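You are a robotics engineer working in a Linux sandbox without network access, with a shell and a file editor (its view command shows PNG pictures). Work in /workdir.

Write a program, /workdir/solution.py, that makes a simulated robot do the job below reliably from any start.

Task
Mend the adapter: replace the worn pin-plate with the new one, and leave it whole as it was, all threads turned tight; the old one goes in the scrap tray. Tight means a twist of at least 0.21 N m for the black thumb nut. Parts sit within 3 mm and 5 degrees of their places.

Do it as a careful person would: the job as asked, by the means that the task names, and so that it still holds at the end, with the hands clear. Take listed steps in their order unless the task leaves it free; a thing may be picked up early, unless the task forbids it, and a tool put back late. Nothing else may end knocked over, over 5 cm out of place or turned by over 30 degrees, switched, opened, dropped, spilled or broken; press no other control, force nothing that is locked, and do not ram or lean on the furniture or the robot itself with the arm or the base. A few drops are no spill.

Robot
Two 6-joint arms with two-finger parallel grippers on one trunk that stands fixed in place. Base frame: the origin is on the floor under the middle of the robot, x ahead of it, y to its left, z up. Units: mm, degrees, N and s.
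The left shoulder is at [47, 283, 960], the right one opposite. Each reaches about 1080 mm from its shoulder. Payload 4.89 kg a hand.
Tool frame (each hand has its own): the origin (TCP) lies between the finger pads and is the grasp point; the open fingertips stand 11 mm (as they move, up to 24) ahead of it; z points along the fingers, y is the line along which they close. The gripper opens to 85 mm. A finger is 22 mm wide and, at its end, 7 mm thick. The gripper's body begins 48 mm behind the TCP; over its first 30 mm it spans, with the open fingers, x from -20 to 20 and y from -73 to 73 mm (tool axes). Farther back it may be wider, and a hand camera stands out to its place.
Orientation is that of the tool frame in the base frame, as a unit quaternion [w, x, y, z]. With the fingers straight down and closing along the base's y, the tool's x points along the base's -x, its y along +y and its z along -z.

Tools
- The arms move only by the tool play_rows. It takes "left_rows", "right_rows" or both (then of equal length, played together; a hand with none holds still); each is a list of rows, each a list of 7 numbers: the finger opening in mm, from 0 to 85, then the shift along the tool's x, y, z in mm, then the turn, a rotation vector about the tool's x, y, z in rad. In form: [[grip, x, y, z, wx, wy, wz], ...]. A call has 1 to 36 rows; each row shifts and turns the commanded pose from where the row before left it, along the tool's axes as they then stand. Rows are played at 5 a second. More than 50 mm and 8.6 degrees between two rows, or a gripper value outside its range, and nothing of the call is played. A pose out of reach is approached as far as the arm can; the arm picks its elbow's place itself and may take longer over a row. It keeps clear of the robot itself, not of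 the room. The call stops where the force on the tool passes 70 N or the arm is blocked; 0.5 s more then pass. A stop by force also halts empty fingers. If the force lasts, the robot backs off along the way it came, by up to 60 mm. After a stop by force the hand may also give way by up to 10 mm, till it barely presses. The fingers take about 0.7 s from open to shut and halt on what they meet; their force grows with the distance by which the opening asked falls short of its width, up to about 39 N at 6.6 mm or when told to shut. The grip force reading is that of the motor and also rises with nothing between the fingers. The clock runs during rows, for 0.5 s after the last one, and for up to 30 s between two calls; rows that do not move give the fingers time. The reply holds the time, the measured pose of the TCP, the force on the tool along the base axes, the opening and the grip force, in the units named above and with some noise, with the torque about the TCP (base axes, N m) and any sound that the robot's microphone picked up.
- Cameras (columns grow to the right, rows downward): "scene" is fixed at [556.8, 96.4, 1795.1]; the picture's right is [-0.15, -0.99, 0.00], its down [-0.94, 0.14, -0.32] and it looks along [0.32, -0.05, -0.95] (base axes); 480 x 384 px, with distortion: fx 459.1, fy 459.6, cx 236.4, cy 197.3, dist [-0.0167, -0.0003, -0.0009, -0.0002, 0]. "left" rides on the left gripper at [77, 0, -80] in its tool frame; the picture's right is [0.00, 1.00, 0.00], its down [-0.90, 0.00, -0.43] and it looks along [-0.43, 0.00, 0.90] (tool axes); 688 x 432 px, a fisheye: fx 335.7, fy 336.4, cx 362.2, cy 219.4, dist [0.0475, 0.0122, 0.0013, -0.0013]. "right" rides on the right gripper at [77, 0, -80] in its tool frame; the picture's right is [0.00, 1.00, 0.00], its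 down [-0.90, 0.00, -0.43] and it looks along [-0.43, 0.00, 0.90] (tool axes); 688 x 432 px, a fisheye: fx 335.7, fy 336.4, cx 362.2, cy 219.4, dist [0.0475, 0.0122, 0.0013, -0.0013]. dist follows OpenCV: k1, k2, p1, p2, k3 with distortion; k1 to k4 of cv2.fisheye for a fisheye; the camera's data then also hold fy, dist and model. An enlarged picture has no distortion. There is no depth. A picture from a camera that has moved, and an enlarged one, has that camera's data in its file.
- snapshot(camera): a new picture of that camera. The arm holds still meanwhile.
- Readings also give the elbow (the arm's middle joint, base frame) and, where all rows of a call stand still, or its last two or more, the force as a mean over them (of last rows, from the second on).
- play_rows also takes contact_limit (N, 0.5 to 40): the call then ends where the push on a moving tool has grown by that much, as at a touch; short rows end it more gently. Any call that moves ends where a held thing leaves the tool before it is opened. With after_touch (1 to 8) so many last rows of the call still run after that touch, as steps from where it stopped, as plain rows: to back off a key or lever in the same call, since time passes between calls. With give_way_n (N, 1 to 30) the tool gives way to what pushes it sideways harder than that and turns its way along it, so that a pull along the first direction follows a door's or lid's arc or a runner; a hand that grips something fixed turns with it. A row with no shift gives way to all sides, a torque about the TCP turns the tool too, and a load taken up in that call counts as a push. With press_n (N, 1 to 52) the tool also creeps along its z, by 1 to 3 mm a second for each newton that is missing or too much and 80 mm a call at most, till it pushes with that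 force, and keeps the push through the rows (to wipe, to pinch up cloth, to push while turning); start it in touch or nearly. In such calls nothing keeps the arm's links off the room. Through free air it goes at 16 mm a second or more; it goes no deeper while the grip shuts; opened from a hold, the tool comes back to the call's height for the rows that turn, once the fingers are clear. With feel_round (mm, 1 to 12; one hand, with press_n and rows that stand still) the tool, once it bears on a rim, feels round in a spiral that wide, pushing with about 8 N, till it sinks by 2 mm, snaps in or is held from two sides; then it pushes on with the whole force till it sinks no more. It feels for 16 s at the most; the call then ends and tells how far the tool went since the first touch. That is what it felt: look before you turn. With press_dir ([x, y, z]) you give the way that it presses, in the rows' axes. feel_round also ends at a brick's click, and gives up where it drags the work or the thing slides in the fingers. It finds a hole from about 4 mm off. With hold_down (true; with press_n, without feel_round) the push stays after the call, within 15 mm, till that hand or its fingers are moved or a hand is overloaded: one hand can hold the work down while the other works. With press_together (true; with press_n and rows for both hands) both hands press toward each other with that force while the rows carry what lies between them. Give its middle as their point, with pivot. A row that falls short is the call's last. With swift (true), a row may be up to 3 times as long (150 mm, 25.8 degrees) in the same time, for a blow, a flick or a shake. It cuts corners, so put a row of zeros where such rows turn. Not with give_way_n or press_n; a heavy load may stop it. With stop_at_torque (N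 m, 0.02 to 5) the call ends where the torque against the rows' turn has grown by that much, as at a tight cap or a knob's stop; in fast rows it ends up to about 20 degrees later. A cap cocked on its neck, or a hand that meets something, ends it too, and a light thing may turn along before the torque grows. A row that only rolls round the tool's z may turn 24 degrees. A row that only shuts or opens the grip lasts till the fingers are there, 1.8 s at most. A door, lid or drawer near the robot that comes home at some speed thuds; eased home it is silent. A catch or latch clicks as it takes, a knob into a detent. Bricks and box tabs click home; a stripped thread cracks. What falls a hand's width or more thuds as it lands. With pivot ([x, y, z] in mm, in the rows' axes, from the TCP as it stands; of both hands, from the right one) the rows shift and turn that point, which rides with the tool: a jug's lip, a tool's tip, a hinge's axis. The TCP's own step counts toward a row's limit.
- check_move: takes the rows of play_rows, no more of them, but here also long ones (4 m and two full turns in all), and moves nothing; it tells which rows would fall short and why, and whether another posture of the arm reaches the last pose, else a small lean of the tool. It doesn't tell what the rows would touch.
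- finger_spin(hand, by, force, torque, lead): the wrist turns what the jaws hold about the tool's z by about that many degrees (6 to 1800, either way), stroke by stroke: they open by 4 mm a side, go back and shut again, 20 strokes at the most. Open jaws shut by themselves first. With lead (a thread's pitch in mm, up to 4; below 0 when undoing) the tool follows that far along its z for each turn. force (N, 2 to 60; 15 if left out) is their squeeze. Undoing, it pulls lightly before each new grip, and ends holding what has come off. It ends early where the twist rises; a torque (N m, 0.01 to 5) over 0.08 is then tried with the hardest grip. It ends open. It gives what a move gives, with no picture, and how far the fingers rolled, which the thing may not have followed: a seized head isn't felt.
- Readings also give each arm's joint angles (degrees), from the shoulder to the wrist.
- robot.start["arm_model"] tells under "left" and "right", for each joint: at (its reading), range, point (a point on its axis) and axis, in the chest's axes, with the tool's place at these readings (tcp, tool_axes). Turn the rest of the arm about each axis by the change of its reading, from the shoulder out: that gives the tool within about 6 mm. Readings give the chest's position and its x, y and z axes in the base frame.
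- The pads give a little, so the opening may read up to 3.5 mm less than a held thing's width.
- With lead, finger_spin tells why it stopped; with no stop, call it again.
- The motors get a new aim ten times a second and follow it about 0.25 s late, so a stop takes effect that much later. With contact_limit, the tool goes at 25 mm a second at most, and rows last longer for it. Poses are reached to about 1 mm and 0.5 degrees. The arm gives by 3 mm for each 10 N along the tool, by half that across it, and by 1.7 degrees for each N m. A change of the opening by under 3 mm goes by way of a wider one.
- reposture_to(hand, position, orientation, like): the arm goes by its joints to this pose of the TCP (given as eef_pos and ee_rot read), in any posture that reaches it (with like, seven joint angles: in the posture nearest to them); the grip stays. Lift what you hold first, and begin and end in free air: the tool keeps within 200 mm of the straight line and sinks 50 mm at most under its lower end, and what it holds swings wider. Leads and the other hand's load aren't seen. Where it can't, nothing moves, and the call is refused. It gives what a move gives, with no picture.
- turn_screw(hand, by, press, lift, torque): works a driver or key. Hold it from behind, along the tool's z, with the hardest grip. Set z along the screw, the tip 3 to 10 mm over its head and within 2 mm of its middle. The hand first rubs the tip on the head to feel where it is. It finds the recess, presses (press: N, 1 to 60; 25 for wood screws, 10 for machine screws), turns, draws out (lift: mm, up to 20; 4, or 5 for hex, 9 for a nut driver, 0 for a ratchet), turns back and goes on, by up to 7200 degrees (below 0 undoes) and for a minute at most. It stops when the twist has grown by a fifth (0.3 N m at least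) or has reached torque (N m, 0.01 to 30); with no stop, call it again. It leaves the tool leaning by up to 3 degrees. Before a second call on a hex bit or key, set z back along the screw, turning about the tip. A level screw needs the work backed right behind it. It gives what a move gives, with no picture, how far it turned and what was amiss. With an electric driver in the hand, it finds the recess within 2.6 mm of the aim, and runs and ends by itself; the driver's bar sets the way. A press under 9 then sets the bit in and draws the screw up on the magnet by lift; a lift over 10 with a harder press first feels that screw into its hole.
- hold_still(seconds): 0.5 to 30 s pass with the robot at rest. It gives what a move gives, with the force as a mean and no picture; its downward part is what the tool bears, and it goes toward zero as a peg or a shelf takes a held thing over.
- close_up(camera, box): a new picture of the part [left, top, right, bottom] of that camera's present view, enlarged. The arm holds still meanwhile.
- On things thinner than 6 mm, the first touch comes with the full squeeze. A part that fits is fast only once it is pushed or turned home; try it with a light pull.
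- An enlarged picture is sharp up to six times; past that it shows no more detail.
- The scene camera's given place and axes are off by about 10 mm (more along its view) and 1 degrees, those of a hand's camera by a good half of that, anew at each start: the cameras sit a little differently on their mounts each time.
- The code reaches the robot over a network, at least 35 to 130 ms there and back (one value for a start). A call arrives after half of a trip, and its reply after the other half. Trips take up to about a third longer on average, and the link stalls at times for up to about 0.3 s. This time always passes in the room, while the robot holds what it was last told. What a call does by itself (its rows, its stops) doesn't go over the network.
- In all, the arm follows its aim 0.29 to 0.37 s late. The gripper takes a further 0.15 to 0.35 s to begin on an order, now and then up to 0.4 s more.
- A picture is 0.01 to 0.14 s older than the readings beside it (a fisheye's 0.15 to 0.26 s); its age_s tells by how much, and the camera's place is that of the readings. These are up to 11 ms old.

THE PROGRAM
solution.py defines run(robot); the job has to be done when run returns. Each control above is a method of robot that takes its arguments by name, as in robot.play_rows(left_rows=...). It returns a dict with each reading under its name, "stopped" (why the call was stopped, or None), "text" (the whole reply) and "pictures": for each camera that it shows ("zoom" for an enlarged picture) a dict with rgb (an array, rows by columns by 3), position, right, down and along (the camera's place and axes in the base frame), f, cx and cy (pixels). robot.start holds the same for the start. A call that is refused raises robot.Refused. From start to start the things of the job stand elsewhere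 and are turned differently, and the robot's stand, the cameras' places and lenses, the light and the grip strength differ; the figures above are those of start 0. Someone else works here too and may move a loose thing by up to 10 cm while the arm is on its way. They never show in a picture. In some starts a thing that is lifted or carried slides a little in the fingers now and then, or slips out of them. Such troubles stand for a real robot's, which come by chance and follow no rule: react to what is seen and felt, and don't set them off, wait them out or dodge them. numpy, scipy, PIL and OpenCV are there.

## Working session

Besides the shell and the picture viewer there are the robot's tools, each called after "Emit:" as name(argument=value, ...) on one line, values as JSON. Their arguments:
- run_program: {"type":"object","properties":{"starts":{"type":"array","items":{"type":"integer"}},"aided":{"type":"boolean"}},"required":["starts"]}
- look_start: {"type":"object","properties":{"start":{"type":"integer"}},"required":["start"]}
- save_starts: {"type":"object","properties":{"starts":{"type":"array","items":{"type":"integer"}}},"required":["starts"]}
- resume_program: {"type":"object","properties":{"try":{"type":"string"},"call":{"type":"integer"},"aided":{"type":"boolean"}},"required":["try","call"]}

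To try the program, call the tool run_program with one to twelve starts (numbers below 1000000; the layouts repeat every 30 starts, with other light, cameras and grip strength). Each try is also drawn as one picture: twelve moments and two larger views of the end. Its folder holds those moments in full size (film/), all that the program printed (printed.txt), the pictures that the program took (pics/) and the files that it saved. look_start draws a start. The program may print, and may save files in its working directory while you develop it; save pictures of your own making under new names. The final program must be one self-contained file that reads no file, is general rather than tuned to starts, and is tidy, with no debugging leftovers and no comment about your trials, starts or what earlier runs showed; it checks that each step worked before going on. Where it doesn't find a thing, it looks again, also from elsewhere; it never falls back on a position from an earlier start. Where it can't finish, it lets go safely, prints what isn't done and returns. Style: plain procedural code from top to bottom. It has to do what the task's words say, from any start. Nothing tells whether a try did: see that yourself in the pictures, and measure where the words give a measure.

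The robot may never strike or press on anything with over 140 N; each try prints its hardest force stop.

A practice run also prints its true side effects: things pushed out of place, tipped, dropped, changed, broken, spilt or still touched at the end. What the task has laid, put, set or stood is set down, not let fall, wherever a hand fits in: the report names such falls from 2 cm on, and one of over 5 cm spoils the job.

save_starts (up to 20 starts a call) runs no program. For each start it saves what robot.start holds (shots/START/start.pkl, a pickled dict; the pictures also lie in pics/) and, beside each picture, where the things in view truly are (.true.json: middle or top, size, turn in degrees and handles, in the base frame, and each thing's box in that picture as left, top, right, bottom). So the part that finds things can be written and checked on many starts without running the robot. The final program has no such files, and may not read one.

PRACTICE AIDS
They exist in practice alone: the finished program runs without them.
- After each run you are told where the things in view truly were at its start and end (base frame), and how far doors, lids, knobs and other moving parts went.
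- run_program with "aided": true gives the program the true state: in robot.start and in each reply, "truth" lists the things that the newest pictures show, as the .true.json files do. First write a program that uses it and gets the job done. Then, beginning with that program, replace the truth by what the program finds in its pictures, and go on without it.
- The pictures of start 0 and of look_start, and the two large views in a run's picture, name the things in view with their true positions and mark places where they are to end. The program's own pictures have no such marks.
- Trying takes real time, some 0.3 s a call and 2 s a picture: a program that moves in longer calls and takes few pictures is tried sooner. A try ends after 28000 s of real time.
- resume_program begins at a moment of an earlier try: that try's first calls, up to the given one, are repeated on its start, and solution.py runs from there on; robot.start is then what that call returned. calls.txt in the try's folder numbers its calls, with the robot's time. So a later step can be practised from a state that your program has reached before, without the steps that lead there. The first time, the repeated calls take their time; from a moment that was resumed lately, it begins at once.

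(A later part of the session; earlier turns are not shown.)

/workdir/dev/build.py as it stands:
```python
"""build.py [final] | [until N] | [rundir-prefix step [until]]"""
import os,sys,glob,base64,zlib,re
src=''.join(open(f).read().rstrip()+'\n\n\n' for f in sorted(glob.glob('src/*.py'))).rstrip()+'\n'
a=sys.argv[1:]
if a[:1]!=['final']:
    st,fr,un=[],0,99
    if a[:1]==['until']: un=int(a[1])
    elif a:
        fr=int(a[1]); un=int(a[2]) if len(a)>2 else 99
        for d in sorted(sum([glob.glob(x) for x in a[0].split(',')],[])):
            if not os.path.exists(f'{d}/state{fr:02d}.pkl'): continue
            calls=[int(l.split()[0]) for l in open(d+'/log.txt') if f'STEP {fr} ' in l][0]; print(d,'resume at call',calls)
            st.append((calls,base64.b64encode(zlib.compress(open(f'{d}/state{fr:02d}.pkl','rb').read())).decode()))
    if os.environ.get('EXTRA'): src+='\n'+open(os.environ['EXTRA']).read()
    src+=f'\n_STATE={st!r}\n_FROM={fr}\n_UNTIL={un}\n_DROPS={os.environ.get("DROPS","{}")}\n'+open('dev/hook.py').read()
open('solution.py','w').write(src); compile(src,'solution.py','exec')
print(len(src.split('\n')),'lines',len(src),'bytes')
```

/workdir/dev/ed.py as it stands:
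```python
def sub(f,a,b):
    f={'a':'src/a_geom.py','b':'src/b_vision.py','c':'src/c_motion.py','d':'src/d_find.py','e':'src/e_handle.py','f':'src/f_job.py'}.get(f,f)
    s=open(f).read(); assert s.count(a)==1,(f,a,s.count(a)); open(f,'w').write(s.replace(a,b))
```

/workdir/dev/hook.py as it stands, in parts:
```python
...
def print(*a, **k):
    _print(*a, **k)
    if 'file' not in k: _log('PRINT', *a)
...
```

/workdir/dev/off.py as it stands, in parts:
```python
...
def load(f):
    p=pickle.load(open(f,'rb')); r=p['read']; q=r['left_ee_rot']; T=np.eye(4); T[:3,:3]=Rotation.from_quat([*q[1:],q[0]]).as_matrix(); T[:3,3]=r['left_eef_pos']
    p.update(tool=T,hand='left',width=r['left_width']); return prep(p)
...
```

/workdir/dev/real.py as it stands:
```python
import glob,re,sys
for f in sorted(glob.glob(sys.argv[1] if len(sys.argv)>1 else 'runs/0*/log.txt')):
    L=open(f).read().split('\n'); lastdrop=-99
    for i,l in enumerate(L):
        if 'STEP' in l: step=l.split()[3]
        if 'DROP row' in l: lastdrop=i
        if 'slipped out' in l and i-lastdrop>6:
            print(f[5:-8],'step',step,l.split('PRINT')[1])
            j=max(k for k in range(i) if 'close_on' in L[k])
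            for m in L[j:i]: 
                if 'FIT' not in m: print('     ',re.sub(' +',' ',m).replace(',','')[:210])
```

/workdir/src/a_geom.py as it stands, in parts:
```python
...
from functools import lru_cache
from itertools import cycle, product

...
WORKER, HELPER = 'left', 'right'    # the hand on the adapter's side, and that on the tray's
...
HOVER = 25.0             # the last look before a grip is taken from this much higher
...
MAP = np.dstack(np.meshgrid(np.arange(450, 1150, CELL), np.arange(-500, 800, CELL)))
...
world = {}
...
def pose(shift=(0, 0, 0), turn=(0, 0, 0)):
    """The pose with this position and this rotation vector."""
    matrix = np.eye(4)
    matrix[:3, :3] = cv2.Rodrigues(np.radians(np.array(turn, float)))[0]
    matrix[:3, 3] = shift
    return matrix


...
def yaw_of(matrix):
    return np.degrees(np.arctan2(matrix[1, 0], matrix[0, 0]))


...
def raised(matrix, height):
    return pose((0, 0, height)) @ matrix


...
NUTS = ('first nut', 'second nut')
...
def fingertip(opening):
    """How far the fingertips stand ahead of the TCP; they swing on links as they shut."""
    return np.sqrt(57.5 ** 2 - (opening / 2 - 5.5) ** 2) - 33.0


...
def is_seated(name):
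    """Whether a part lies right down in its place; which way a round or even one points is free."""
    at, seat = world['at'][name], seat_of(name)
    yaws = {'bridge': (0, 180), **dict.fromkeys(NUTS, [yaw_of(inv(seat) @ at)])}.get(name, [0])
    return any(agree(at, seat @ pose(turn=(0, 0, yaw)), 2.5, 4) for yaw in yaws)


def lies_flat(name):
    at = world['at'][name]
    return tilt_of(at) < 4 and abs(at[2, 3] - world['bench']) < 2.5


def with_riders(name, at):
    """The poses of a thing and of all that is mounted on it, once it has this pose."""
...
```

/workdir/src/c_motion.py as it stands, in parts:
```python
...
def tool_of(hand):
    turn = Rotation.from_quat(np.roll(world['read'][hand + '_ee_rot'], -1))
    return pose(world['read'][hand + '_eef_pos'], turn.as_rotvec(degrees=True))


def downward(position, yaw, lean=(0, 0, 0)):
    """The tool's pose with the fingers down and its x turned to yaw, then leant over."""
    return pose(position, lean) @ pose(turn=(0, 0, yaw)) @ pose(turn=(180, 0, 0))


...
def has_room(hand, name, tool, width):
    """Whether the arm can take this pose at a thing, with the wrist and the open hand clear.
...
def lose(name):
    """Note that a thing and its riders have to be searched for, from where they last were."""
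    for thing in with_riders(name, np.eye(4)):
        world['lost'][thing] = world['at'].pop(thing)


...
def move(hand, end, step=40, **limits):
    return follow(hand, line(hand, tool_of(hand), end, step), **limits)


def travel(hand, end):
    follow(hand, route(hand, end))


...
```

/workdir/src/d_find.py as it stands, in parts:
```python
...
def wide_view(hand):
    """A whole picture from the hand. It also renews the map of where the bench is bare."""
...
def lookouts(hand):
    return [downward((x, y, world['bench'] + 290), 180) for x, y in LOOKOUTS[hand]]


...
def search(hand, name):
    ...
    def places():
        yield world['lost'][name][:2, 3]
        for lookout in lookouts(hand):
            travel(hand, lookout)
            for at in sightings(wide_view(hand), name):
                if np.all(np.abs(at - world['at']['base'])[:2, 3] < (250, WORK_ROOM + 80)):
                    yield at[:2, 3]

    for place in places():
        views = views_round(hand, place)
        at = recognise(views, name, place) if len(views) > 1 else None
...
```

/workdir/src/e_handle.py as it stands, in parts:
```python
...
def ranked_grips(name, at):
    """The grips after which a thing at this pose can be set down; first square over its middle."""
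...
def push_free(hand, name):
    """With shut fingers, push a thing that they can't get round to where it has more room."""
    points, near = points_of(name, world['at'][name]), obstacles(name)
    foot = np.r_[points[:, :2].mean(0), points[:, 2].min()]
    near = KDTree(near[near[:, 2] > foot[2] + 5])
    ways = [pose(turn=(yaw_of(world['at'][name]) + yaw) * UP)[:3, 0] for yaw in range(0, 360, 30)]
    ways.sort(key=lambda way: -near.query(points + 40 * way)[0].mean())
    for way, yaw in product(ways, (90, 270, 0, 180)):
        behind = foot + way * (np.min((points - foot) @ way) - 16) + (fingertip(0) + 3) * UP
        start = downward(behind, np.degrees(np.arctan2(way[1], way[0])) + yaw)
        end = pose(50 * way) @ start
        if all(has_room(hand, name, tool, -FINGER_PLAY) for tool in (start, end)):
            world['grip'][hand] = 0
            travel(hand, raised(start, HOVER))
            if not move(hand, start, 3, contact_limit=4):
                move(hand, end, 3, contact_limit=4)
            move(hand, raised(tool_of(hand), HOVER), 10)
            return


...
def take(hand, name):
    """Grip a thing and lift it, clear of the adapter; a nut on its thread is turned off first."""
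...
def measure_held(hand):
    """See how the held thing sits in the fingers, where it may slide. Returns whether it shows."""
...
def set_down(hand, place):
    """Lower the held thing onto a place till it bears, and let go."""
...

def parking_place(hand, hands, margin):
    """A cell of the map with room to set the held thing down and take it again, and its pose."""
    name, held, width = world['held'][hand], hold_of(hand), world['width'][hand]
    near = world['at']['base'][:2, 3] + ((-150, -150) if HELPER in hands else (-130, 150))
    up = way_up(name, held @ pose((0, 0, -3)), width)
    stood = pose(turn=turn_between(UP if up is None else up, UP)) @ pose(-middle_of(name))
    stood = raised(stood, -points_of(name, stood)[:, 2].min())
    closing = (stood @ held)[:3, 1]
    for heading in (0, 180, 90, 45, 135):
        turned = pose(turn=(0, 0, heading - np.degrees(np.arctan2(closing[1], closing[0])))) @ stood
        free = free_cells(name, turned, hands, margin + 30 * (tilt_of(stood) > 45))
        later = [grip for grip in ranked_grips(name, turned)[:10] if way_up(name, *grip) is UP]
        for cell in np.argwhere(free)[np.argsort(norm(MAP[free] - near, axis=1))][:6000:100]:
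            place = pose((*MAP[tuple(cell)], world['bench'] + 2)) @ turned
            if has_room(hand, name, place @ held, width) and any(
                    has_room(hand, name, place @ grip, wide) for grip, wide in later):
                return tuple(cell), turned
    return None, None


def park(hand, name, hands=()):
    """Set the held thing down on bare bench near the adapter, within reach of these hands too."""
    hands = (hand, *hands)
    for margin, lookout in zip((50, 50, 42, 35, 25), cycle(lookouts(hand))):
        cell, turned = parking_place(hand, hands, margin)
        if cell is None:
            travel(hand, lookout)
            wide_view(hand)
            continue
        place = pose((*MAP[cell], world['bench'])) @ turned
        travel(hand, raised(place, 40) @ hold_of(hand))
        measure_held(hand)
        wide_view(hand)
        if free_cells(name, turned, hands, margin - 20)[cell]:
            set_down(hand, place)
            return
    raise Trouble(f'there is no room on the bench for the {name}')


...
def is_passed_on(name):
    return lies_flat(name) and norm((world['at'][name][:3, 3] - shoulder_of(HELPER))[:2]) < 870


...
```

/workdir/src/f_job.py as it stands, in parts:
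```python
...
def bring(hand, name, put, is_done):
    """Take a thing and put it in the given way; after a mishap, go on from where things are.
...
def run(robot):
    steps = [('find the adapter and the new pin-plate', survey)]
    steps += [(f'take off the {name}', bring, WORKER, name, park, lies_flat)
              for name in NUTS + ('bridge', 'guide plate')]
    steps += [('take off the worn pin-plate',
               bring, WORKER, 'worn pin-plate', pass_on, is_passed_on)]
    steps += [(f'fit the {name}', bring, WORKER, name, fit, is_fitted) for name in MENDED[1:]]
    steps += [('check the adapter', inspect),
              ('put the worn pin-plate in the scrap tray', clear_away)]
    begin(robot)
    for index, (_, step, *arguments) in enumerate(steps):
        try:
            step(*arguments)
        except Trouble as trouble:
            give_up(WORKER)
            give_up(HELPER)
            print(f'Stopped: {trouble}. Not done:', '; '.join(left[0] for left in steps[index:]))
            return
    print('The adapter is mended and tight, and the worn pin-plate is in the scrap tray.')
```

```bash
cd /workdir && python - <<'E'
exec(open('dev/ed.py').read())
sub('e','''def parking_place(hand, hands, margin):
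    """A cell of the map with room to set the held thing down and take it again, and its pose."""
    name, held, width = world['held'][hand], hold_of(hand), world['width'][hand]
    near = world['at']['base'][:2, 3] + ((-150, -150) if HELPER in hands else (-130, 150))
''','''def parking_place(hand, hands):
    """Where the held thing can be set down and taken again: its cell, turn and margin, or None."""
    name, held, width = world['held'][hand], hold_of(hand), world['width'][hand]
    near = world['at']['base'][:2, 3] + ((-150, -150) if name == 'worn pin-plate' else (-130, 150))
''')
sub('e',"    for heading in (0, 180, 90, 45, 135):","    for margin, heading in product((50, 42, 35, 25), (0, 180, 90, 45, 135)):")
sub('e','''                return tuple(cell), turned
    return None, None
''','''                return tuple(cell), turned, margin
    return None
''')
sub('e','''    for margin, lookout in zip((50, 50, 42, 35, 25), cycle(lookouts(hand))):
        cell, turned = parking_place(hand, hands, margin)
        if cell is None:
            travel(hand, lookout)
            wide_view(hand)
            continue
''','''    for lookout in lookouts(hand):
        room = parking_place(hand, hands)
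        if room is None:
            travel(hand, lookout)
            wide_view(hand)
            continue
        cell, turned, margin = room
''')
sub('a',"from itertools import cycle, product","from itertools import product")
sub('f','''              for name in NUTS + ('bridge', 'guide plate')]
    steps += [('take off the worn pin-plate',
               bring, WORKER, 'worn pin-plate', pass_on, is_passed_on)]
''','''              for name in NUTS + ('bridge', 'guide plate', 'worn pin-plate')]
''')
sub('f','''    steps += [('check the adapter', inspect),
''','''    steps += [('pass the worn pin-plate to the other hand',
               bring, WORKER, 'worn pin-plate', pass_on, is_passed_on),
              ('check the adapter', inspect),
''')
E
ls runs/*/state02.pkl | sed 's/.*start//;s/\/.*//' | sort -n | uniq | tr '\n' ' '
cat > dev/u6.py <<'E'
exec(open('dev/off.py').read())
rng=np.random.default_rng(int(sys.argv[1]))
S={int(f.split('start')[1].split('/')[0]):f for f in sorted(glob.glob('runs/*/state02.pkl'))}
for k,f in sorted(S.items()):
    world.update(pickle.load(open(f,'rb')))
    if world['bare'].shape!=MAP.shape[:2]: print(k,'old'); continue
    out=[];t=time.time()
    for name in NUTS+('bridge','guide plate','worn pin-plate','board'):
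        at=world['at'][name]; held,w=next(g for g in ranked_grips(name,at) if has_room('left',name,at@g[0],g[1]))
        world['held']['left']=name; world['width']['left']=w
        hold_of=lambda hand:held
        r=parking_place('left',('left',))
        if r is None: out.append('NONE'); break
        world['at'].update(with_riders(name,pose((*MAP[r[0]],world['bench']))@r[1]))
        out.append('%4.0f,%4.0f m%d y%4.0f'%(*(MAP[r[0]]-world['at']['base'][:2,3]),r[2],yaw_of(r[1])))
        if name=='second nut' and sys.argv[1]!='0': world['at'][name]=pose((*rng.uniform(-50,50,2),0))@world['at'][name]
    print('%2d'%k,world['at']['base'][:2,3].round(),' | '.join(out),is_passed_on('worn pin-plate'),'%.0fs'%(time.time()-t),flush=True)
E
python dev/u6.py 0 > /tmp/a0 & python dev/u6.py 1 >/tmp/a1; wait; cat /tmp/a0 /tmp/a1
```

```text
1 3 4 5 6 7 8 10 11 12 13 14 15 16 17 18 19 20 21 22 23 24 26 27 28 29  1 [885. 105.] -130, 150 m50 y   0 | -148,  73 m50 y   0 |  -78, 273 m50 y  90 | -135, -62 m50 y  90 | -165, 283 m50 y  90 |    7, 350 m50 y  90 False 2s
 3 [835. 155.] -130, 150 m50 y   0 | -113, 227 m50 y   0 | -178,  25 m50 y  90 | -163, 357 m50 y  90 | -150,-165 m50 y  90 |  -28, 175 m50 y  90 True 2s
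 4 [835. 105.] -140, 200 m50 y   0 |  -60, 210 m50 y   0 |   17, 210 m50 y  90 | -130, 335 m50 y  90 | -150,-150 m50 y  90 |  -30, 362 m50 y  90 True 2s
 5 [835. 105.] -140, 140 m50 y   0 | -163, 217 m50 y   0 | -130,   5 m50 y  90 | -110, 347 m50 y  90 | -150,-185 m50 y  90 |   -8, 305 m50 y  90 True 2s
 6 [835.  55.] -130, 150 m50 y   0 | -113, 227 m50 y   0 | -153,  17 m50 y  90 | -163, 357 m50 y  90 | -150,-173 m50 y  90 |  -28, 175 m50 y  90 True 2s
 7 [835. 105.] -130, 150 m50 y   0 | -148,  73 m50 y   0 |  -53, 213 m50 y  90 | -143, 285 m50 y  90 | -150,-150 m50 y  90 |  -43, 368 m50 y  90 True 2s
 8 [835. 105.] -130, 150 m50 y   0 | -148, 227 m50 y   0 | -153,  17 m50 y  90 | -158, 362 m50 y  90 | -150,-173 m50 y  90 |   47, 175 m50 y  90 True 2s
10 [835. 205.] -130, 150 m50 y   0 | -148,  73 m50 y   0 |   -3, 210 m50 y  90 | -135, -62 m50 y  90 | -150,-252 m50 y  90 |   82, 175 m50 y  90 True 2s
11 [835. 105.] -153, 157 m50 y   0 | -155,  77 m50 y   0 | -143, 292 m50 y  90 |   55, 210 m50 y  90 | -150,-150 m50 y  90 |  -58, 322 m50 y  90 True 2s
12 [835. 105.] -130, 140 m50 y   0 | -147,  62 m50 y   0 |   78, 207 m50 y  90 | -137, -73 m50 y  90 | -150,-263 m50 y  90 | -167, 340 m50 y  90 True 2s
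13 [835. 155.] -130, 150 m50 y   0 | -148,  73 m50 y   0 |  -75, 270 m50 y  90 | -165, 315 m50 y  90 | -150,-150 m50 y  90 |   10, 175 m50 y  90 True 2s
14 [835. 205.] -130, 150 m50 y   0 | -147, 227 m50 y   0 |  -62, 255 m50 y  90 | -135,  15 m50 y  90 | -150,-175 m50 y  90 | -147, 327 m50 y  90 True 2s
15 [835. 105.] -130, 150 m50 y   0 | -113, 227 m50 y   0 | -153,  17 m50 y  90 | -163, 357 m50 y  90 | -150,-173 m50 y  90 |  -55, 317 m50 y  90 True 2s
16 [885. 105.] -140, 195 m50 y   0 |  -60, 195 m50 y   0 |   18, 210 m50 y  90 | -130, 330 m50 y  90 | -150,-150 m50 y  90 |  -30, 362 m50 y  90 True 2s
17 [835. 155.] -168, 163 m50 y   0 | -110, 220 m50 y   0 | -160,  28 m50 y  90 |  -18, 300 m50 y  90 | -150,-162 m50 y  90 | -163, 313 m50 y  90 True 2s
18 [885. 105.] -130, 150 m50 y   0 | -147, 227 m50 y   0 |  -52, 210 m50 y  90 | -135,  15 m50 y  90 | -150,-175 m50 y  90 | -135, 327 m50 y  90 True 2s
19 [885. 155.] -175, 150 m50 y   0 | -130,  82 m50 y   0 | -163, 285 m50 y  90 |  -73, 317 m50 y  90 | -150,-150 m50 y  90 |   27, 272 m50 y  90 True 2s
20 [885. 105.] -130, 150 m50 y   0 | -147, 227 m50 y   0 |  -60, 250 m50 y  90 | -135,  15 m50 y  90 | -150,-175 m50 y  90 | -145, 327 m50 y  90 True 2s
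21 [885. 105.] -130, 150 m50 y   0 | -147,  73 m50 y   0 | -122, -60 m50 y  90 |   38, 340 m50 y  90 | -170,-247 m50 y  90 | -167, 370 m50 y  90 True 2s
22 [885. 105.] -130, 150 m50 y   0 | -147, 227 m50 y   0 | -177,  25 m50 y  90 | -140, 362 m50 y  90 | -150,-165 m50 y  90 |  -42, 175 m50 y  90 True 2s
23 [885. 105.] -130, 150 m50 y   0 | -113, 227 m50 y   0 | -178,  25 m50 y  90 | -163, 357 m50 y  90 | -150,-165 m50 y  90 |  -63, 397 m50 y  90 True 2s
24 [885. 105.] -130, 150 m50 y   0 | -148,  72 m50 y   0 | -123, -60 m50 y  90 | -165,-240 m42 y  90 |   -0, 210 m50 y-135 | -175, 397 m42 y  90 False 4s
26 [885. 105.] -130, 150 m50 y   0 | -147, 227 m50 y   0 | -177,  25 m50 y  90 | -135,-165 m50 y  90 |    5, 165 m50 y 180 | -170, 400 m50 y  90 False 3s
27 [835. 205.] -130, 150 m50 y   0 | -147,  73 m50 y   0 | -177, 275 m50 y  90 |  -87, 300 m50 y  90 | -150,-150 m50 y  90 |   13, 290 m50 y  90 True 2s
28 [885. 105.] -130, 150 m50 y   0 | -148,  73 m50 y   0 | -178, 275 m50 y  90 | -138, -62 m50 y  90 |  -90, 365 m50 y  90 | -145,-217 m50 y  90 False 2s
29 [835. 105.] -132, 135 m50 y   0 | -150,  57 m50 y   0 |   55, 210 m50 y  90 | -135, -78 m50 y  90 | -150,-268 m50 y  90 |  -77, 337 m50 y  90 True 2s
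 1 [885. 105.] -130, 150 m50 y   0 | -148,  73 m50 y   0 |  -78, 273 m50 y  90 | -135, -17 m50 y  90 | -150,-207 m50 y  90 | -163, 248 m50 y  90 True 2s
 3 [835. 155.] -130, 150 m50 y   0 | -113, 227 m50 y   0 | -178,  25 m50 y  90 | -133,-165 m50 y  90 |   -0, 202 m50 y 180 | -155, 372 m50 y  90 False 3s
 4 [835. 105.] -140, 200 m50 y   0 |  -60, 210 m50 y   0 |   15, 215 m50 y  90 | -130, 335 m50 y  90 | -150,-150 m50 y  90 |  -30, 367 m50 y  90 True 2s
 5 [835. 105.] -140, 140 m50 y   0 | -163, 217 m50 y   0 | -130,   5 m50 y  90 | -130, 342 m50 y  90 | -150,-185 m50 y  90 |  -30, 312 m50 y  90 True 2s
 6 [835.  55.] -130, 150 m50 y   0 | -113, 227 m50 y   0 | -183, 272 m50 y  90 | -135,  15 m50 y  90 | -150,-175 m50 y  90 |  -20, 175 m50 y  90 True 2s
 7 [835. 105.] -130, 150 m50 y   0 | -148,  73 m50 y   0 |  -53, 213 m50 y  90 | -143, 285 m50 y  90 | -150,-150 m50 y  90 |  -43, 368 m50 y  90 True 2s
 8 [835. 105.] -130, 150 m50 y   0 | -148, 227 m50 y   0 | -153,  17 m50 y  90 | -158, 390 m50 y  90 | -150,-173 m50 y  90 |   47, 175 m50 y  90 True 2s
10 [835. 205.] -130, 150 m50 y   0 | -148,  73 m50 y   0 |   -3, 210 m50 y  90 | -135, -65 m50 y  90 | -150,-255 m50 y  90 |   82, 175 m50 y  90 True 2s
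11 [835. 105.] -153, 157 m50 y   0 | -155,  77 m50 y   0 | -143, 292 m50 y  90 |   55, 210 m50 y  90 | -150,-150 m50 y  90 |  -58, 322 m50 y  90 True 2s
12 [835. 105.] -130, 140 m50 y   0 | -147,  62 m50 y   0 |   78, 207 m50 y  90 | -157, 377 m50 y  90 | -150,-150 m50 y  90 |  -57, 350 m50 y  90 True 2s
13 [835. 155.] -130, 150 m50 y   0 | -148,  73 m50 y   0 |  -75, 270 m50 y  90 | -165, 315 m50 y  90 | -150,-150 m50 y  90 |   10, 175 m50 y  90 True 2s
14 [835. 205.] -130, 150 m50 y   0 | -147, 227 m50 y   0 |  -62, 255 m50 y  90 | -135,  15 m50 y  90 | -150,-175 m50 y  90 | -142, 375 m50 y  90 True 2s
15 [835. 105.] -130, 150 m50 y   0 | -113, 227 m50 y   0 | -178, 275 m50 y  90 | -135,  15 m50 y  90 | -150,-175 m50 y  90 |  -93, 350 m50 y  90 True 2s
16 [885. 105.] -140, 195 m50 y   0 |  -60, 195 m50 y   0 |   20, 210 m50 y  90 |  -70, 315 m50 y  90 | -150,-150 m50 y  90 | -170, 295 m50 y  90 True 2s
17 [835. 155.] -168, 163 m50 y   0 | -110, 220 m50 y   0 | -160,  28 m50 y  90 |  -53, 290 m50 y  90 | -150,-162 m50 y  90 |   47, 268 m50 y  90 True 2s
18 [885. 105.] -130, 150 m50 y   0 | -147, 227 m50 y   0 |  -52, 210 m50 y  90 | -135,  15 m50 y  90 | -150,-175 m50 y  90 | -137, 287 m50 y  90 True 2s
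19 [885. 155.] -175, 150 m50 y   0 | -130,  82 m50 y   0 | -163, 285 m50 y  90 | -155, -23 m50 y  90 | -150,-213 m50 y  90 |  -78, 282 m50 y  90 True 2s
20 [885. 105.] -130, 150 m50 y   0 | -147, 227 m50 y   0 |  -60, 250 m50 y  90 | -135,  15 m50 y  90 | -150,-175 m50 y  90 | -145, 367 m50 y  90 True 2s
21 [885. 105.] -130, 150 m50 y   0 | -147,  73 m50 y   0 | -120,  -7 m50 y  90 |   38, 340 m50 y  90 | -162,-195 m50 y  90 | -167, 370 m50 y  90 True 2s
22 [885. 105.] -130, 150 m50 y   0 | -147, 227 m50 y   0 | -177,  25 m50 y  90 | -140, 317 m50 y  90 | -150,-165 m50 y  90 |  -42, 175 m50 y  90 True 2s
23 [885. 105.] -130, 150 m50 y   0 | -113, 227 m50 y   0 | -178, 275 m50 y  90 | -135,  15 m50 y  90 | -150,-175 m50 y  90 |  -93, 362 m50 y  90 True 2s
24 [885. 105.] -130, 150 m50 y   0 | -148,  72 m50 y   0 | -180, -78 m50 y  90 |   -3, 162 m42 y 180 | -173,-253 m35 y  90 | -175, 397 m42 y  90 True 5s
26 [885. 105.] -130, 150 m50 y   0 | -147, 227 m50 y   0 | -177,  25 m50 y  90 | -135,-165 m50 y  90 |   10, 165 m50 y 180 | -170, 400 m50 y  90 False 3s
27 [835. 205.] -130, 150 m50 y   0 | -147,  73 m50 y   0 | -177, 275 m50 y  90 |  -87, 300 m50 y  90 | -150,-150 m50 y  90 |   13, 290 m50 y  90 True 2s
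28 [885. 105.] -130, 150 m50 y   0 | -148,  73 m50 y   0 | -178, 275 m50 y  90 | -138, -27 m50 y  90 | -150,-217 m50 y  90 |  -93, 325 m50 y  90 True 2s
29 [835. 105.] -132, 135 m50 y   0 | -150,  57 m50 y   0 | -180, -38 m50 y  90 |  -72, 372 m50 y  90 | -127,-223 m50 y  90 | -172, 345 m50 y  90 True 2s
```

```bash
cd /workdir && python - <<'E'
exec(open('dev/ed.py').read())
sub('e',"else (-130, 150))","else (-30, 180))")
E
python dev/u6.py 0 > /tmp/a0 & python dev/u6.py 1 >/tmp/a1; wait; cat /tmp/a0; grep -v True /tmp/a1; grep -c NONE /tmp/a1
```

```text
 1 [885. 105.]  -45, 163 m50 y   0 |  -78, 238 m50 y   0 | -123, 110 m50 y  90 |  -40, 373 m50 y  90 | -150,-150 m50 y  90 | -165, 263 m50 y  90 True 3s
 3 [835. 155.]  -30, 180 m50 y   0 |   47, 200 m50 y   0 | -108, 190 m50 y  90 | -135,  -0 m50 y  90 | -150,-190 m50 y  90 | -150, 342 m50 y  90 True 2s
 4 [835. 105.]  -20, 202 m50 y   0 | -100, 207 m50 y   0 |   57, 210 m50 y  90 |  -33, 337 m50 y  90 | -150,-150 m50 y  90 | -133, 305 m50 y  90 True 2s
 5 [835. 105.]   25, 237 m50 y   0 | -120, 117 m50 y   0 | -160, 247 m50 y  90 |  -58, 347 m50 y  90 | -150,-150 m50 y  90 |   42, 337 m50 y  90 True 2s
 6 [835.  55.]  -30, 180 m50 y   0 |   50, 180 m50 y   0 | -115, 177 m50 y  90 | -135, -13 m50 y  90 | -150,-203 m50 y  90 | -155, 330 m50 y  90 True 2s
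 7 [835. 105.]  -48, 188 m50 y   0 |  -30, 268 m50 y   0 | -125, 180 m50 y  90 | -115, 370 m50 y  90 | -150,-150 m50 y  90 |   37, 350 m50 y  90 True 2s
 8 [835. 105.]  -30, 180 m50 y   0 |   50, 180 m50 y   0 | -115, 180 m50 y  90 | -135, -10 m50 y  90 | -150,-200 m50 y  90 |   77, 280 m50 y  90 True 2s
10 [835. 205.]  -30, 180 m50 y   0 |   47, 160 m50 y   0 | -120, 108 m50 y  90 |   45, 295 m50 y  90 | -150,-150 m50 y  90 | -123,-305 m50 y  90 True 2s
11 [835. 105.]   35, 165 m50 y   0 |   40, 245 m50 y   0 | -153, 200 m50 y  90 |  -38, 357 m50 y  90 | -150,-150 m50 y  90 |   62, 345 m50 y  90 True 2s
12 [835. 105.]   35, 155 m50 y   0 |  -97, 140 m50 y   0 |   78, 282 m50 y  90 | -137,   7 m50 y  90 | -150,-183 m50 y  90 |  -52, 350 m50 y  90 True 2s
13 [835. 155.]  -30, 180 m50 y   0 |   50, 180 m50 y   0 | -108, 190 m50 y  90 |  -88, 380 m50 y  90 | -150,-150 m50 y  90 | -130,  35 m50 y  90 True 2s
14 [835. 205.]  -30, 180 m50 y   0 | -110, 180 m50 y   0 |  -65, 310 m50 y  90 | -135,  45 m50 y  90 | -150,-150 m50 y  90 | -150, 277 m50 y  90 True 2s
15 [835. 105.]  -73, 192 m50 y   0 |  -53, 270 m50 y   0 | -150, 180 m50 y  90 | -135, -10 m50 y  90 | -150,-200 m50 y  90 | -133, 335 m50 y  90 True 2s
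16 [885. 105.]  -30, 180 m50 y   0 |  -47, 257 m50 y   0 | -125, 252 m50 y  90 |   38, 357 m50 y  90 | -150,-150 m50 y  90 |  -62, 397 m50 y  90 True 2s
17 [835. 155.]  -45, 233 m50 y   0 |   35, 248 m50 y   0 | -123, 273 m50 y  90 |  -33, 370 m50 y  90 | -150,-150 m50 y  90 | -135,  20 m50 y  90 True 2s
18 [885. 105.]  -30, 180 m50 y   0 |  -47, 257 m50 y   0 | -120, 162 m50 y  90 | -135, 352 m50 y  90 | -150,-150 m50 y  90 |   15, 345 m50 y  90 True 2s
19 [885. 155.]  -28, 255 m50 y   0 | -108, 262 m50 y   0 | -173, 152 m50 y  90 |  -30, 390 m50 y  90 | -150,-150 m50 y  90 | -130, 362 m50 y  90 True 2s
20 [885. 105.]  -50, 170 m50 y   0 |  -57, 250 m50 y   0 | -127, 150 m50 y  90 |   15, 367 m50 y  90 | -150,-150 m50 y  90 | -142, 305 m50 y  90 True 2s
21 [885. 105.] -105, 135 m50 y   0 |   38, 263 m50 y   0 | -180,  53 m50 y  90 |   -7, 395 m50 y  90 | -150,-150 m50 y  90 | -107, 393 m50 y  90 True 2s
22 [885. 105.]  -30, 180 m50 y   0 | -110, 180 m50 y   0 | -120,  45 m50 y  90 | -140, 315 m50 y  90 | -150,-150 m50 y  90 | -182, 175 m35 y  90 True 3s
23 [885. 105.]  -30, 180 m50 y   0 | -110, 180 m50 y   0 |  -75, 312 m50 y  90 | -135,  45 m50 y  90 | -150,-150 m50 y  90 | -160, 275 m50 y  90 True 2s
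24 [885. 105.]  -30, 180 m50 y   0 | -110, 180 m50 y   0 | -120,  45 m50 y  90 | -135,-145 m50 y  90 | -190,  17 m25 y  90 | -170, 400 m42 y  90 True 4s
26 [885. 105.]  -30, 180 m50 y   0 | -110, 180 m50 y   0 | -122,  45 m50 y  90 | -137,-145 m50 y  90 | -175, 290 m42 y  90 |   33, 202 m25 y  90 False 4s
27 [835. 205.]  -87, 180 m50 y   0 |  -52, 258 m50 y   0 | -165, 180 m50 y  90 |   40, 328 m50 y  90 | -150,-150 m50 y  90 |  -60, 358 m50 y  90 True 2s
28 [885. 105.]  -80, 153 m50 y   0 | -120, 225 m50 y   0 | -158,  95 m50 y  90 |  -98, 360 m50 y  90 | -150,-150 m50 y  90 | -183, 290 m35 y  90 True 3s
29 [835. 105.]   45, 157 m50 y   0 | -112, 127 m50 y   0 |   55, 292 m50 y  90 |  -35, 362 m50 y  90 | -150,-150 m50 y  90 | -130,  27 m50 y  90 True 2s
0
```

```bash
cd /workdir && cat > dev/extra1.py <<'E'
_survey0 = survey
def survey():
    _survey0()
    n = 'new pin-plate'; h = WORKER
    take(h, n)
    b = world['at']['base']
    ways = [pose(b[:3, 3] + (-57.5 - 25 - 35, -40, 0), (0, 0, y)) for y in (90, -90)]
    place = min(ways, key=lambda w: abs(yaw_of(w @ hold_of(h)) % 360 - 100))
    travel(h, raised(place, 40) @ hold_of(h)); measure_held(h); set_down(h, place)
    world['grip'][h] = 0
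    start = downward(place[:3, 3] + (-25 - 16, 0, fingertip(0) + 3), 90)
    travel(h, raised(start, HOVER)); move(h, start, 3, contact_limit=4); move(h, pose((8 + 31, 0, 0)) @ start, 3, contact_limit=4)
    move(h, raised(tool_of(h), 80)); lose(n)
    done = []
    def put(hand, name): park(hand, name); done.append(1)
    bring(h, n, put, lambda name: bool(done))
_pp = parking_place
def parking_place(hand, hands):
    if world['held'][hand] == 'worn pin-plate' and len(hands) == 1:
        bare = world['bare']; world['bare'] = bare & (MAP[..., 1] > world['at']['base'][1, 3] + 100)
        try: r = _pp(hand, hands)
        finally: world['bare'] = bare
        if r: return r
    return _pp(hand, hands)
_park = park
def park(hand, name, hands=()):
    _park(hand, name, hands)
    if name == 'worn pin-plate' and is_seated('board') and lies_flat('guide plate'):
        take(hand, 'board'); _park(hand, 'board')
E
EXTRA=dev/extra1.py python dev/build.py
```

```text
1662 lines 74668 bytes
```

Emit:
run_program(starts=[0,3,9,10], aided=true)

```text
start 0: the program ran to its end; ended at 1141 s after 533 calls; force stops 0; side effects: none; picture: runs/022_start0/film.png
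truly, at the start (base frame, mm): pin-plate middle [900.0, 374.0, 751.0], turned 75.0 degrees; white guide plate middle [885.0, 105.0, 811.0], turned -90.0 degrees; green reference board middle [885.0, 105.0, 819.0], turned -90.0 degrees; red hold-down bridge middle [885.0, 105.0, 828.0], turned -90.0 degrees; black thumb nut middle [885.0, 161.0, 852.0], turned -90.0 degrees; black thumb nut middle [885.0, 49.0, 852.0], turned -90.0 degrees; worn pin-plate middle [885.0, 105.0, 801.0], turned -90.0 degrees; scrap tray top [895.0, -205.0, 744.0], turned -90.0 degrees
truly, at the end (base frame, mm): pin-plate middle [885.0, 106.0, 801.0], turned -91.0 degrees; white guide plate middle [885.0, 106.0, 811.0], turned -90.0 degrees; green reference board middle [884.0, 106.0, 819.0], turned -90.0 degrees; red hold-down bridge middle [885.0, 105.0, 828.0], turned -91.0 degrees; black thumb nut middle [885.0, 161.0, 852.0], turned -45.0 degrees; black thumb nut middle [884.0, 49.0, 852.0], turned -52.0 degrees; worn pin-plate middle [895.0, -204.0, 755.0], turned -90.0 degrees; scrap tray top [895.0, -205.0, 744.0], turned -90.0 degrees
Trying again: the new pin-plate has slipped out of the fingers.
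The second nut takes 0.35 N m.
The first nut takes 0.37 N m.
The adapter is mended and tight, and the worn pin-plate is in the scrap tray.

start 3: the program ran to its end; ended at 1175 s after 542 calls; force stops 0; side effects: none; picture: runs/022_start3/film.png
truly, at the start (base frame, mm): pin-plate middle [805.0, 507.0, 751.0], turned -65.0 degrees; white guide plate middle [835.0, 155.0, 811.0], turned -90.0 degrees; green reference board middle [835.0, 155.0, 819.0], turned -90.0 degrees; red hold-down bridge middle [835.0, 155.0, 828.0], turned -90.0 degrees; black thumb nut middle [835.0, 211.0, 852.0], turned -90.0 degrees; black thumb nut middle [835.0, 99.0, 852.0], turned -90.0 degrees; worn pin-plate middle [835.0, 155.0, 801.0], turned -90.0 degrees; scrap tray top [845.0, -155.0, 744.0], turned -90.0 degrees
truly, at the end (base frame, mm): pin-plate middle [835.0, 155.0, 801.0], turned -90.0 degrees; white guide plate middle [835.0, 156.0, 811.0], turned -89.0 degrees; green reference board middle [835.0, 156.0, 819.0], turned -90.0 degrees; red hold-down bridge middle [835.0, 155.0, 828.0], turned -90.0 degrees; black thumb nut middle [835.0, 211.0, 852.0], turned -39.0 degrees; black thumb nut middle [835.0, 99.0, 852.0], turned -60.0 degrees; worn pin-plate middle [845.0, -155.0, 755.0], turned -90.0 degrees; scrap tray top [845.0, -155.0, 744.0], turned -90.0 degrees
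The second nut takes 0.38 N m.
The first nut takes 0.38 N m.
The adapter is mended and tight, and the worn pin-plate is in the scrap tray.

start 9: the program ran to its end; ended at 70 s after 32 calls; force stops 0; side effects: none; picture: runs/022_start9/film.png
truly, at the start (base frame, mm): pin-plate middle [852.0, 474.0, 751.0], turned -168.0 degrees; white guide plate middle [885.0, 155.0, 811.0], turned -90.0 degrees; green reference board middle [885.0, 155.0, 819.0], turned -90.0 degrees; red hold-down bridge middle [885.0, 155.0, 828.0], turned -90.0 degrees; black thumb nut middle [885.0, 211.0, 852.0], turned -90.0 degrees; black thumb nut middle [885.0, 99.0, 852.0], turned -90.0 degrees; worn pin-plate middle [885.0, 155.0, 801.0], turned -90.0 degrees; scrap tray top [895.0, -155.0, 744.0], turned -90.0 degrees; white weighing cup middle [410.0, 760.0, 930.0], turned 0.0 degrees
truly, at the end (base frame, mm): pin-plate middle [817.0, 317.0, 751.0], turned 148.0 degrees; white guide plate middle [885.0, 155.0, 811.0], turned -90.0 degrees; green reference board middle [885.0, 155.0, 819.0], turned -90.0 degrees; red hold-down bridge middle [885.0, 155.0, 828.0], turned -90.0 degrees; black thumb nut middle [885.0, 211.0, 852.0], turned -90.0 degrees; black thumb nut middle [885.0, 99.0, 852.0], turned -90.0 degrees; worn pin-plate middle [885.0, 155.0, 801.0], turned -90.0 degrees; scrap tray top [895.0, -155.0, 744.0], turned -90.0 degrees
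Stopped: the new pin-plate has slipped out of the fingers. Not done: find the adapter and the new pin-plate; take off the first nut; take off the second nut; take off the bridge; take off the guide plate; take off the worn pin-plate; fit the new pin-plate; fit the guide plate; fit the board; fit the bridge; fit the second nut; fit the first nut; pass the worn pin-plate to the other hand; check the adapter; put the worn pin-plate in the scrap tray

start 10: the program ran to its end; ended at 1215 s after 583 calls; force stops 0; side effects: none; picture: runs/022_start10/film.png
truly, at the start (base frame, mm): pin-plate middle [733.0, 504.0, 751.0], turned 99.0 degrees; white guide plate middle [835.0, 205.0, 811.0], turned -90.0 degrees; green reference board middle [835.0, 205.0, 819.0], turned -90.0 degrees; red hold-down bridge middle [835.0, 205.0, 828.0], turned -90.0 degrees; black thumb nut middle [835.0, 261.0, 852.0], turned -90.0 degrees; black thumb nut middle [835.0, 149.0, 852.0], turned -90.0 degrees; worn pin-plate middle [835.0, 205.0, 801.0], turned -90.0 degrees; scrap tray top [845.0, -105.0, 744.0], turned -90.0 degrees; scrap tray middle [845.0, -105.0, 757.0], turned -90.0 degrees
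truly, at the end (base frame, mm): pin-plate middle [835.0, 205.0, 801.0], turned -90.0 degrees; white guide plate middle [836.0, 205.0, 811.0], turned -90.0 degrees; green reference board middle [836.0, 204.0, 819.0], turned -90.0 degrees; red hold-down bridge middle [835.0, 206.0, 828.0], turned -90.0 degrees; black thumb nut middle [835.0, 261.0, 852.0], turned -45.0 degrees; black thumb nut middle [835.0, 149.0, 852.0], turned -79.0 degrees; worn pin-plate middle [846.0, -105.0, 755.0], turned -90.0 degrees; scrap tray top [845.0, -105.0, 744.0], turned -90.0 degrees; adapter base middle [833.0, 205.0, 798.0], turned -90.0 degrees
Trying again: the guide plate has slipped out of the fingers.
The second nut takes 0.42 N m.
The first nut takes 0.36 N m.
Trying again: the worn pin-plate has slipped out of the fingers.
The adapter is mended and tight, and the worn pin-plate is in the scrap tray.
```

```bash
cd /workdir; for s in 0 3 10; do echo == $s; grep -n "push_free\|EXAMINE\|PRINT\|survey" runs/022_start$s/log.txt | cut -c1-230; done; python dev/real.py 'runs/022*/log.txt'
```

```text
== 0
1:   0    0.0 STEP 1 survey wall 0
9:  16   32.0    travel survey l 18 [750.4, 50.5, 1029.9] [179.9  -0.1   0.1] q 18.2 F [0.2, 0.2, -1.3] Mz 0.0 w 84.9
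22:  31   63.4    travel survey l 36 [812.0, 168.3, 893.0] [145.    0.3   0. ] q -26.3 F [-1.0, -1.1, -1.6] Mz -0.01 w 49.9
23:  32   68.7    travel survey l 23 [767.4, 64.2, 801.2] [90.   0.1  0.1] q -73.0 F [-0.7, -0.1, -1.7] Mz 0.02 w 49.9
30:  39   82.0    travel survey l 13 [727.4, 64.4, 791.6] [90.   0.1 -0.1] q -72.1 F [-0.2, -0.3, -0.7] Mz -0.03 w 0.0
31:  40   84.9    move survey l 11 [725.6, 65.8, 767.3] [90.  -0.3 -0. ] q -72.3 F [-0.1, -0.1, 0.5] Mz -0.04 w 0.0
32:  41   86.2    move survey l 16 [730.3, 65.4, 767.2] [90.  -0.3 -0. ] q -72.4 F [-0.2, 0.0, -0.6] Mz 0.0 w 0.0 stopped in row 4 (left hand): the force on the tool changed by as much as was asked; the commanded pose now lies on 
33:  42   87.9    move survey l 5 [731.1, 65.0, 848.1] [90.  -0.3 -0. ] q -72.4 F [0.8, -0.1, 0.2] Mz 0.01 w 0.0
38:  54  104.5 EXAMINE 007 new pin-plate [767.42  65.  ] True [768.11  65.48 746.34] yaw 90 tilt 0 e 0.80 ([769.0, 66.0, 751.0], -90.0, 0) 13s
47:  63  141.0 PRINT Trying again: the new pin-plate has slipped out of the fingers.
52:  75  157.2 EXAMINE 009 new pin-plate [854.63 315.79] True [860.43 314.62 746.09] yaw 89 tilt 0 e 0.78 ([861.0, 315.0, 751.0], -91.0, 0) 15s
386: 417  900.5 PRINT The second nut takes 0.35 N m.
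446: 476 1024.3 PRINT The first nut takes 0.37 N m.
496: 533 1140.7 PRINT The adapter is mended and tight, and the worn pin-plate is in the scrap tray.
== 3
1:   0    0.0 STEP 1 survey wall 0
9:  16   33.1    travel survey l 18 [750.3, 51.2, 1031.7] [180.3  -0.1  -0. ] q 18.7 F [0.2, -0.5, 0.0] Mz -0.03 w 85.4
23:  31   67.2    travel survey l 36 [717.5, 114.0, 893.7] [90.  -0.  -0.2] q -75.7 F [-0.1, 0.2, -1.6] Mz 0.05 w 49.9
24:  32   69.7    travel survey l 9 [717.7, 115.5, 805.4] [90.  -0.1 -0.1] q -75.8 F [0.2, -0.1, -1.8] Mz 0.01 w 49.9
31:  39   84.0    travel survey l 13 [674.8, 114.7, 793.6] [89.9  0.   0. ] q -74.9 F [-0.8, 0.3, -0.5] Mz -0.02 w 0.4
32:  40   86.9    move survey l 11 [678.1, 115.0, 767.4] [89.9  0.   0. ] q -75.0 F [0.2, -0.8, -1.0] Mz 0.0 w 0.4
33:  41   88.3    move survey l 15 [682.1, 115.5, 767.3] [89.9  0.   0. ] q -75.2 F [-1.0, 0.5, 0.7] Mz -0.03 w 0.4 stopped in row 4 (left hand): the force on the tool changed by as much as was asked; the commanded pose now lies o
34:  42   90.0    move survey l 5 [681.6, 114.8, 845.9] [89.9  0.   0. ] q -75.1 F [-0.1, 0.6, 0.3] Mz 0.01 w 0.4
39:  54  107.2 EXAMINE 006 new pin-plate [717.47 115.08] True [719.32 114.88 746.98] yaw 90 tilt 0 e 0.62 ([720.0, 114.0, 751.0], -90.0, 0) 13s
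389: 413  897.0 PRINT The second nut takes 0.38 N m.
462: 485 1058.8 PRINT The first nut takes 0.38 N m.
512: 542 1175.1 PRINT The adapter is mended and tight, and the worn pin-plate is in the scrap tray.
== 10
1:   0    0.0 STEP 1 survey wall 0
9:  16   31.6    travel survey l 18 [749.9, 48.8, 1028.9] [180.3   0.3   0. ] q 18.9 F [0.5, -0.5, 0.7] Mz 0.01 w 85.0
27:  36   70.5    travel survey l 36 [717.2, 165.2, 853.9] [90.3  0.1 -0.2] q -79.4 F [0.3, 0.4, -0.9] Mz -0.05 w 49.9
28:  37   72.4    travel survey l 6 [716.8, 164.3, 804.0] [90.3  0.1 -0.2] q -79.3 F [-0.3, 0.2, -1.0] Mz -0.02 w 49.9
35:  44   85.7    travel survey l 13 [678.6, 165.4, 793.4] [90.2 -0.1  0.1] q -79.0 F [-0.1, 0.7, -0.9] Mz 0.0 w 0.0
36:  45   88.6    move survey l 11 [675.6, 163.3, 766.8] [90.2 -0.1  0.1] q -78.8 F [-0.2, 0.0, -0.3] Mz -0.02 w 0.0
37:  46   90.3    move survey l 16 [685.1, 163.9, 768.8] [90.2 -0.1  0.1] q -79.0 F [0.1, 0.1, 1.1] Mz -0.02 w 0.0 stopped in row 6 (left hand): the force on the tool changed by as much as was asked; the commanded pose now lies on
38:  47   92.0    move survey l 5 [684.4, 163.0, 849.0] [90.2 -0.1  0.1] q -78.9 F [-0.1, -0.2, -0.9] Mz -0.02 w 0.0
43:  59  108.2 EXAMINE 007 new pin-plate [717.47 164.91] True [720.45 164.37 747.22] yaw -90 tilt 0 e 0.76 ([721.0, 165.0, 751.0], 90.0, 0) 13s
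271: 295  624.4 PRINT Trying again: the guide plate has slipped out of the fingers.
276: 307  640.1 EXAMINE 034 guide plate [890.02 432.18] True [900.51 487.98 747.07] yaw 90 tilt 0 e 0.82 ([902.0, 488.0, 749.0], -90.0, 0) 12s
409: 441  925.7 PRINT The second nut takes 0.42 N m.
470: 501 1049.4 PRINT The first nut takes 0.36 N m.
512: 550 1146.9 PRINT Trying again: the worn pin-plate has slipped out of the fingers.
517: 562 1162.6 EXAMINE 067 worn pin-plate [719.4   19.11] True [685.21  54.02 746.96] yaw 89 tilt 0 e 0.75 ([686.0, 55.0, 751.0], -90.0, 0) 12s
538: 583 1214.7 PRINT The adapter is mended and tight, and the worn pin-plate is in the scrap tray.
022_start0 step 1  Trying again: the new pin-plate has slipped out of the fingers.
       60 129.4 set_grip close_on l 3 [769.0 65.9 765.1] [89.9 -0. -0.2] q -73.3 F [0.4 0.6 0.1] Mz -0.02 w 49.8
       61 131.1 move lower l 5 [769.1 67.1 773.3] [89.9 -0.1 -0.1] q -73.4 F [-0.2 -0.5 -1.7] Mz 0.01 w 49.8
       62 138.9 travel park l 36 [855.0 315.6 805.2] [89.8 -0.1 0.2] q -92.3 F [0.7 0.0 0.6] Mz 0.0 w 3.2 stopped in row 36 (left hand): the held thing left the tool; the commanded pose is now the measured one
       63 141.0 set_grip follow l 3 [855.0 315.5 805.2] [89.8 -0.1 0.2] q -92.3 F [-0.3 0.2 0.5] Mz 0.01 w 60.9
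022_start10 step 8  Trying again: the guide plate has slipped out of the fingers.
       292 617.6 set_grip close_on l 3 [906.6 518.2 762.7] [89.6 0.1 -0.2] q -106.0 F [0.9 -0.4 -0.2] Mz 0.0 w 53.9
       293 619.3 move lower l 5 [906.5 518.1 771.0] [89.6 0.1 -0.2] q -106.0 F [0.0 0.7 -1.6] Mz 0.02 w 53.9
       294 622.3 travel hover l 35 [889.7 431.8 802.3] [90.1 0.2 -0.2] q -99.9 F [0.7 0.7 -1.4] Mz -0.01 w 0.2 stopped in row 13 (left hand): the held thing left the tool; the commanded pose is now the measured one
       295 624.4 set_grip follow l 3 [889.4 431.7 803.3] [90.1 0.2 -0.4] q -100.0 F [-0.5 -0.8 0.2] Mz 0.02 w 64.7
022_start10 step 15  Trying again: the worn pin-plate has slipped out of the fingers.
       547 1140.7 set_grip close_on r 3 [685.3 55.4 763.7] [89.6 -0. -0.5] q 117.9 F [0.9 -0.7 -1.2] Mz 0.01 w 49.8
       548 1142.4 move lower r 5 [685.0 55.3 771.5] [89.6 -0. -0.5] q 117.9 F [-0.1 -0.1 -1.5] Mz 0.02 w 49.8
       549 1144.8 travel hover r 24 [719.2 19.6 810.1] [89.6 -0. -0.6] q 114.5 F [-0.8 -0.1 -0.5] Mz -0.02 w 0.0 stopped in row 10 (right hand): the held thing left the tool; the commanded pose is now the measured on
       550 1146.9 set_grip follow r 3 [718.4 19.7 810.0] [89.6 -0. -0.5] q 114.5 F [-0.1 -0.6 0.5] Mz 0.02 w 61.3
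022_start9 step 1  Stopped: the new pin-plate has slipped out of the fingers. Not done: find the adapter and the new pin-plate; take off the first nut; take off the second nut; take off the bridge; take off the guide plate; take off the worn pin-plate; fit the new pin-plate; fit the guide plate; fit the board; fit the bridge; fit the second nut; fit the first nut; pass the worn pin-plate to the other hand; check the adapter; put the worn pin-plate in the scrap tray
       27 54.8 set_grip close_on l 3 [851.4 473.4 763.8] [191.8 -0.4 0.1] q -1.9 F [-0.1 0.0 0.2] Mz -0.01 w 49.9
       28 56.6 move lower l 5 [850.7 473.2 772.3] [191.8 -0.4 0.1] q -1.9 F [0.9 0.3 -0.8] Mz 0.03 w 49.9
       29 62.0 travel survey l 36 [806.6 276.9 894.1] [136.3 0.1 -0.1] q -42.9 F [-0.1 0.5 -0.3] Mz 0.04 w 0.2 stopped in row 24 (left hand): the held thing left the tool; the commanded pose is now the measured one
       30 64.2 set_grip follow l 3 [806.9 277.9 894.7] [136.8 -0. -0.1] q -42.6 F [0.3 0.5 0.8] Mz 0.0 w 61.0
       31 68.2 travel rest l 16 [598.1 381.4 1081.2] [179.9 0.1 -0.1] q -10.4 F [0.4 0.5 -0.5] Mz 0.0 w 61.0
       32 70.4 travel rest r 7 [550.4 -379.9 1080.2] [180. 0. -0.] q -11.1 F [0.6 -1.0 -0.2] Mz 0.0 w 85.2
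```

```bash
cd /workdir && python - <<'E'
exec(open('dev/ed.py').read())
sub('e',"move(hand, end, 3, contact_limit=4)","move(hand, end, 2, contact_limit=12)")
s=open('dev/extra1.py').read().replace("@ start, 3, contact_limit=4)","@ start, 2, contact_limit=12)")
open('dev/extra1.py','w').write(s)
E
EXTRA=dev/extra1.py python dev/build.py until 1
```

```text
1662 lines 74669 bytes
```

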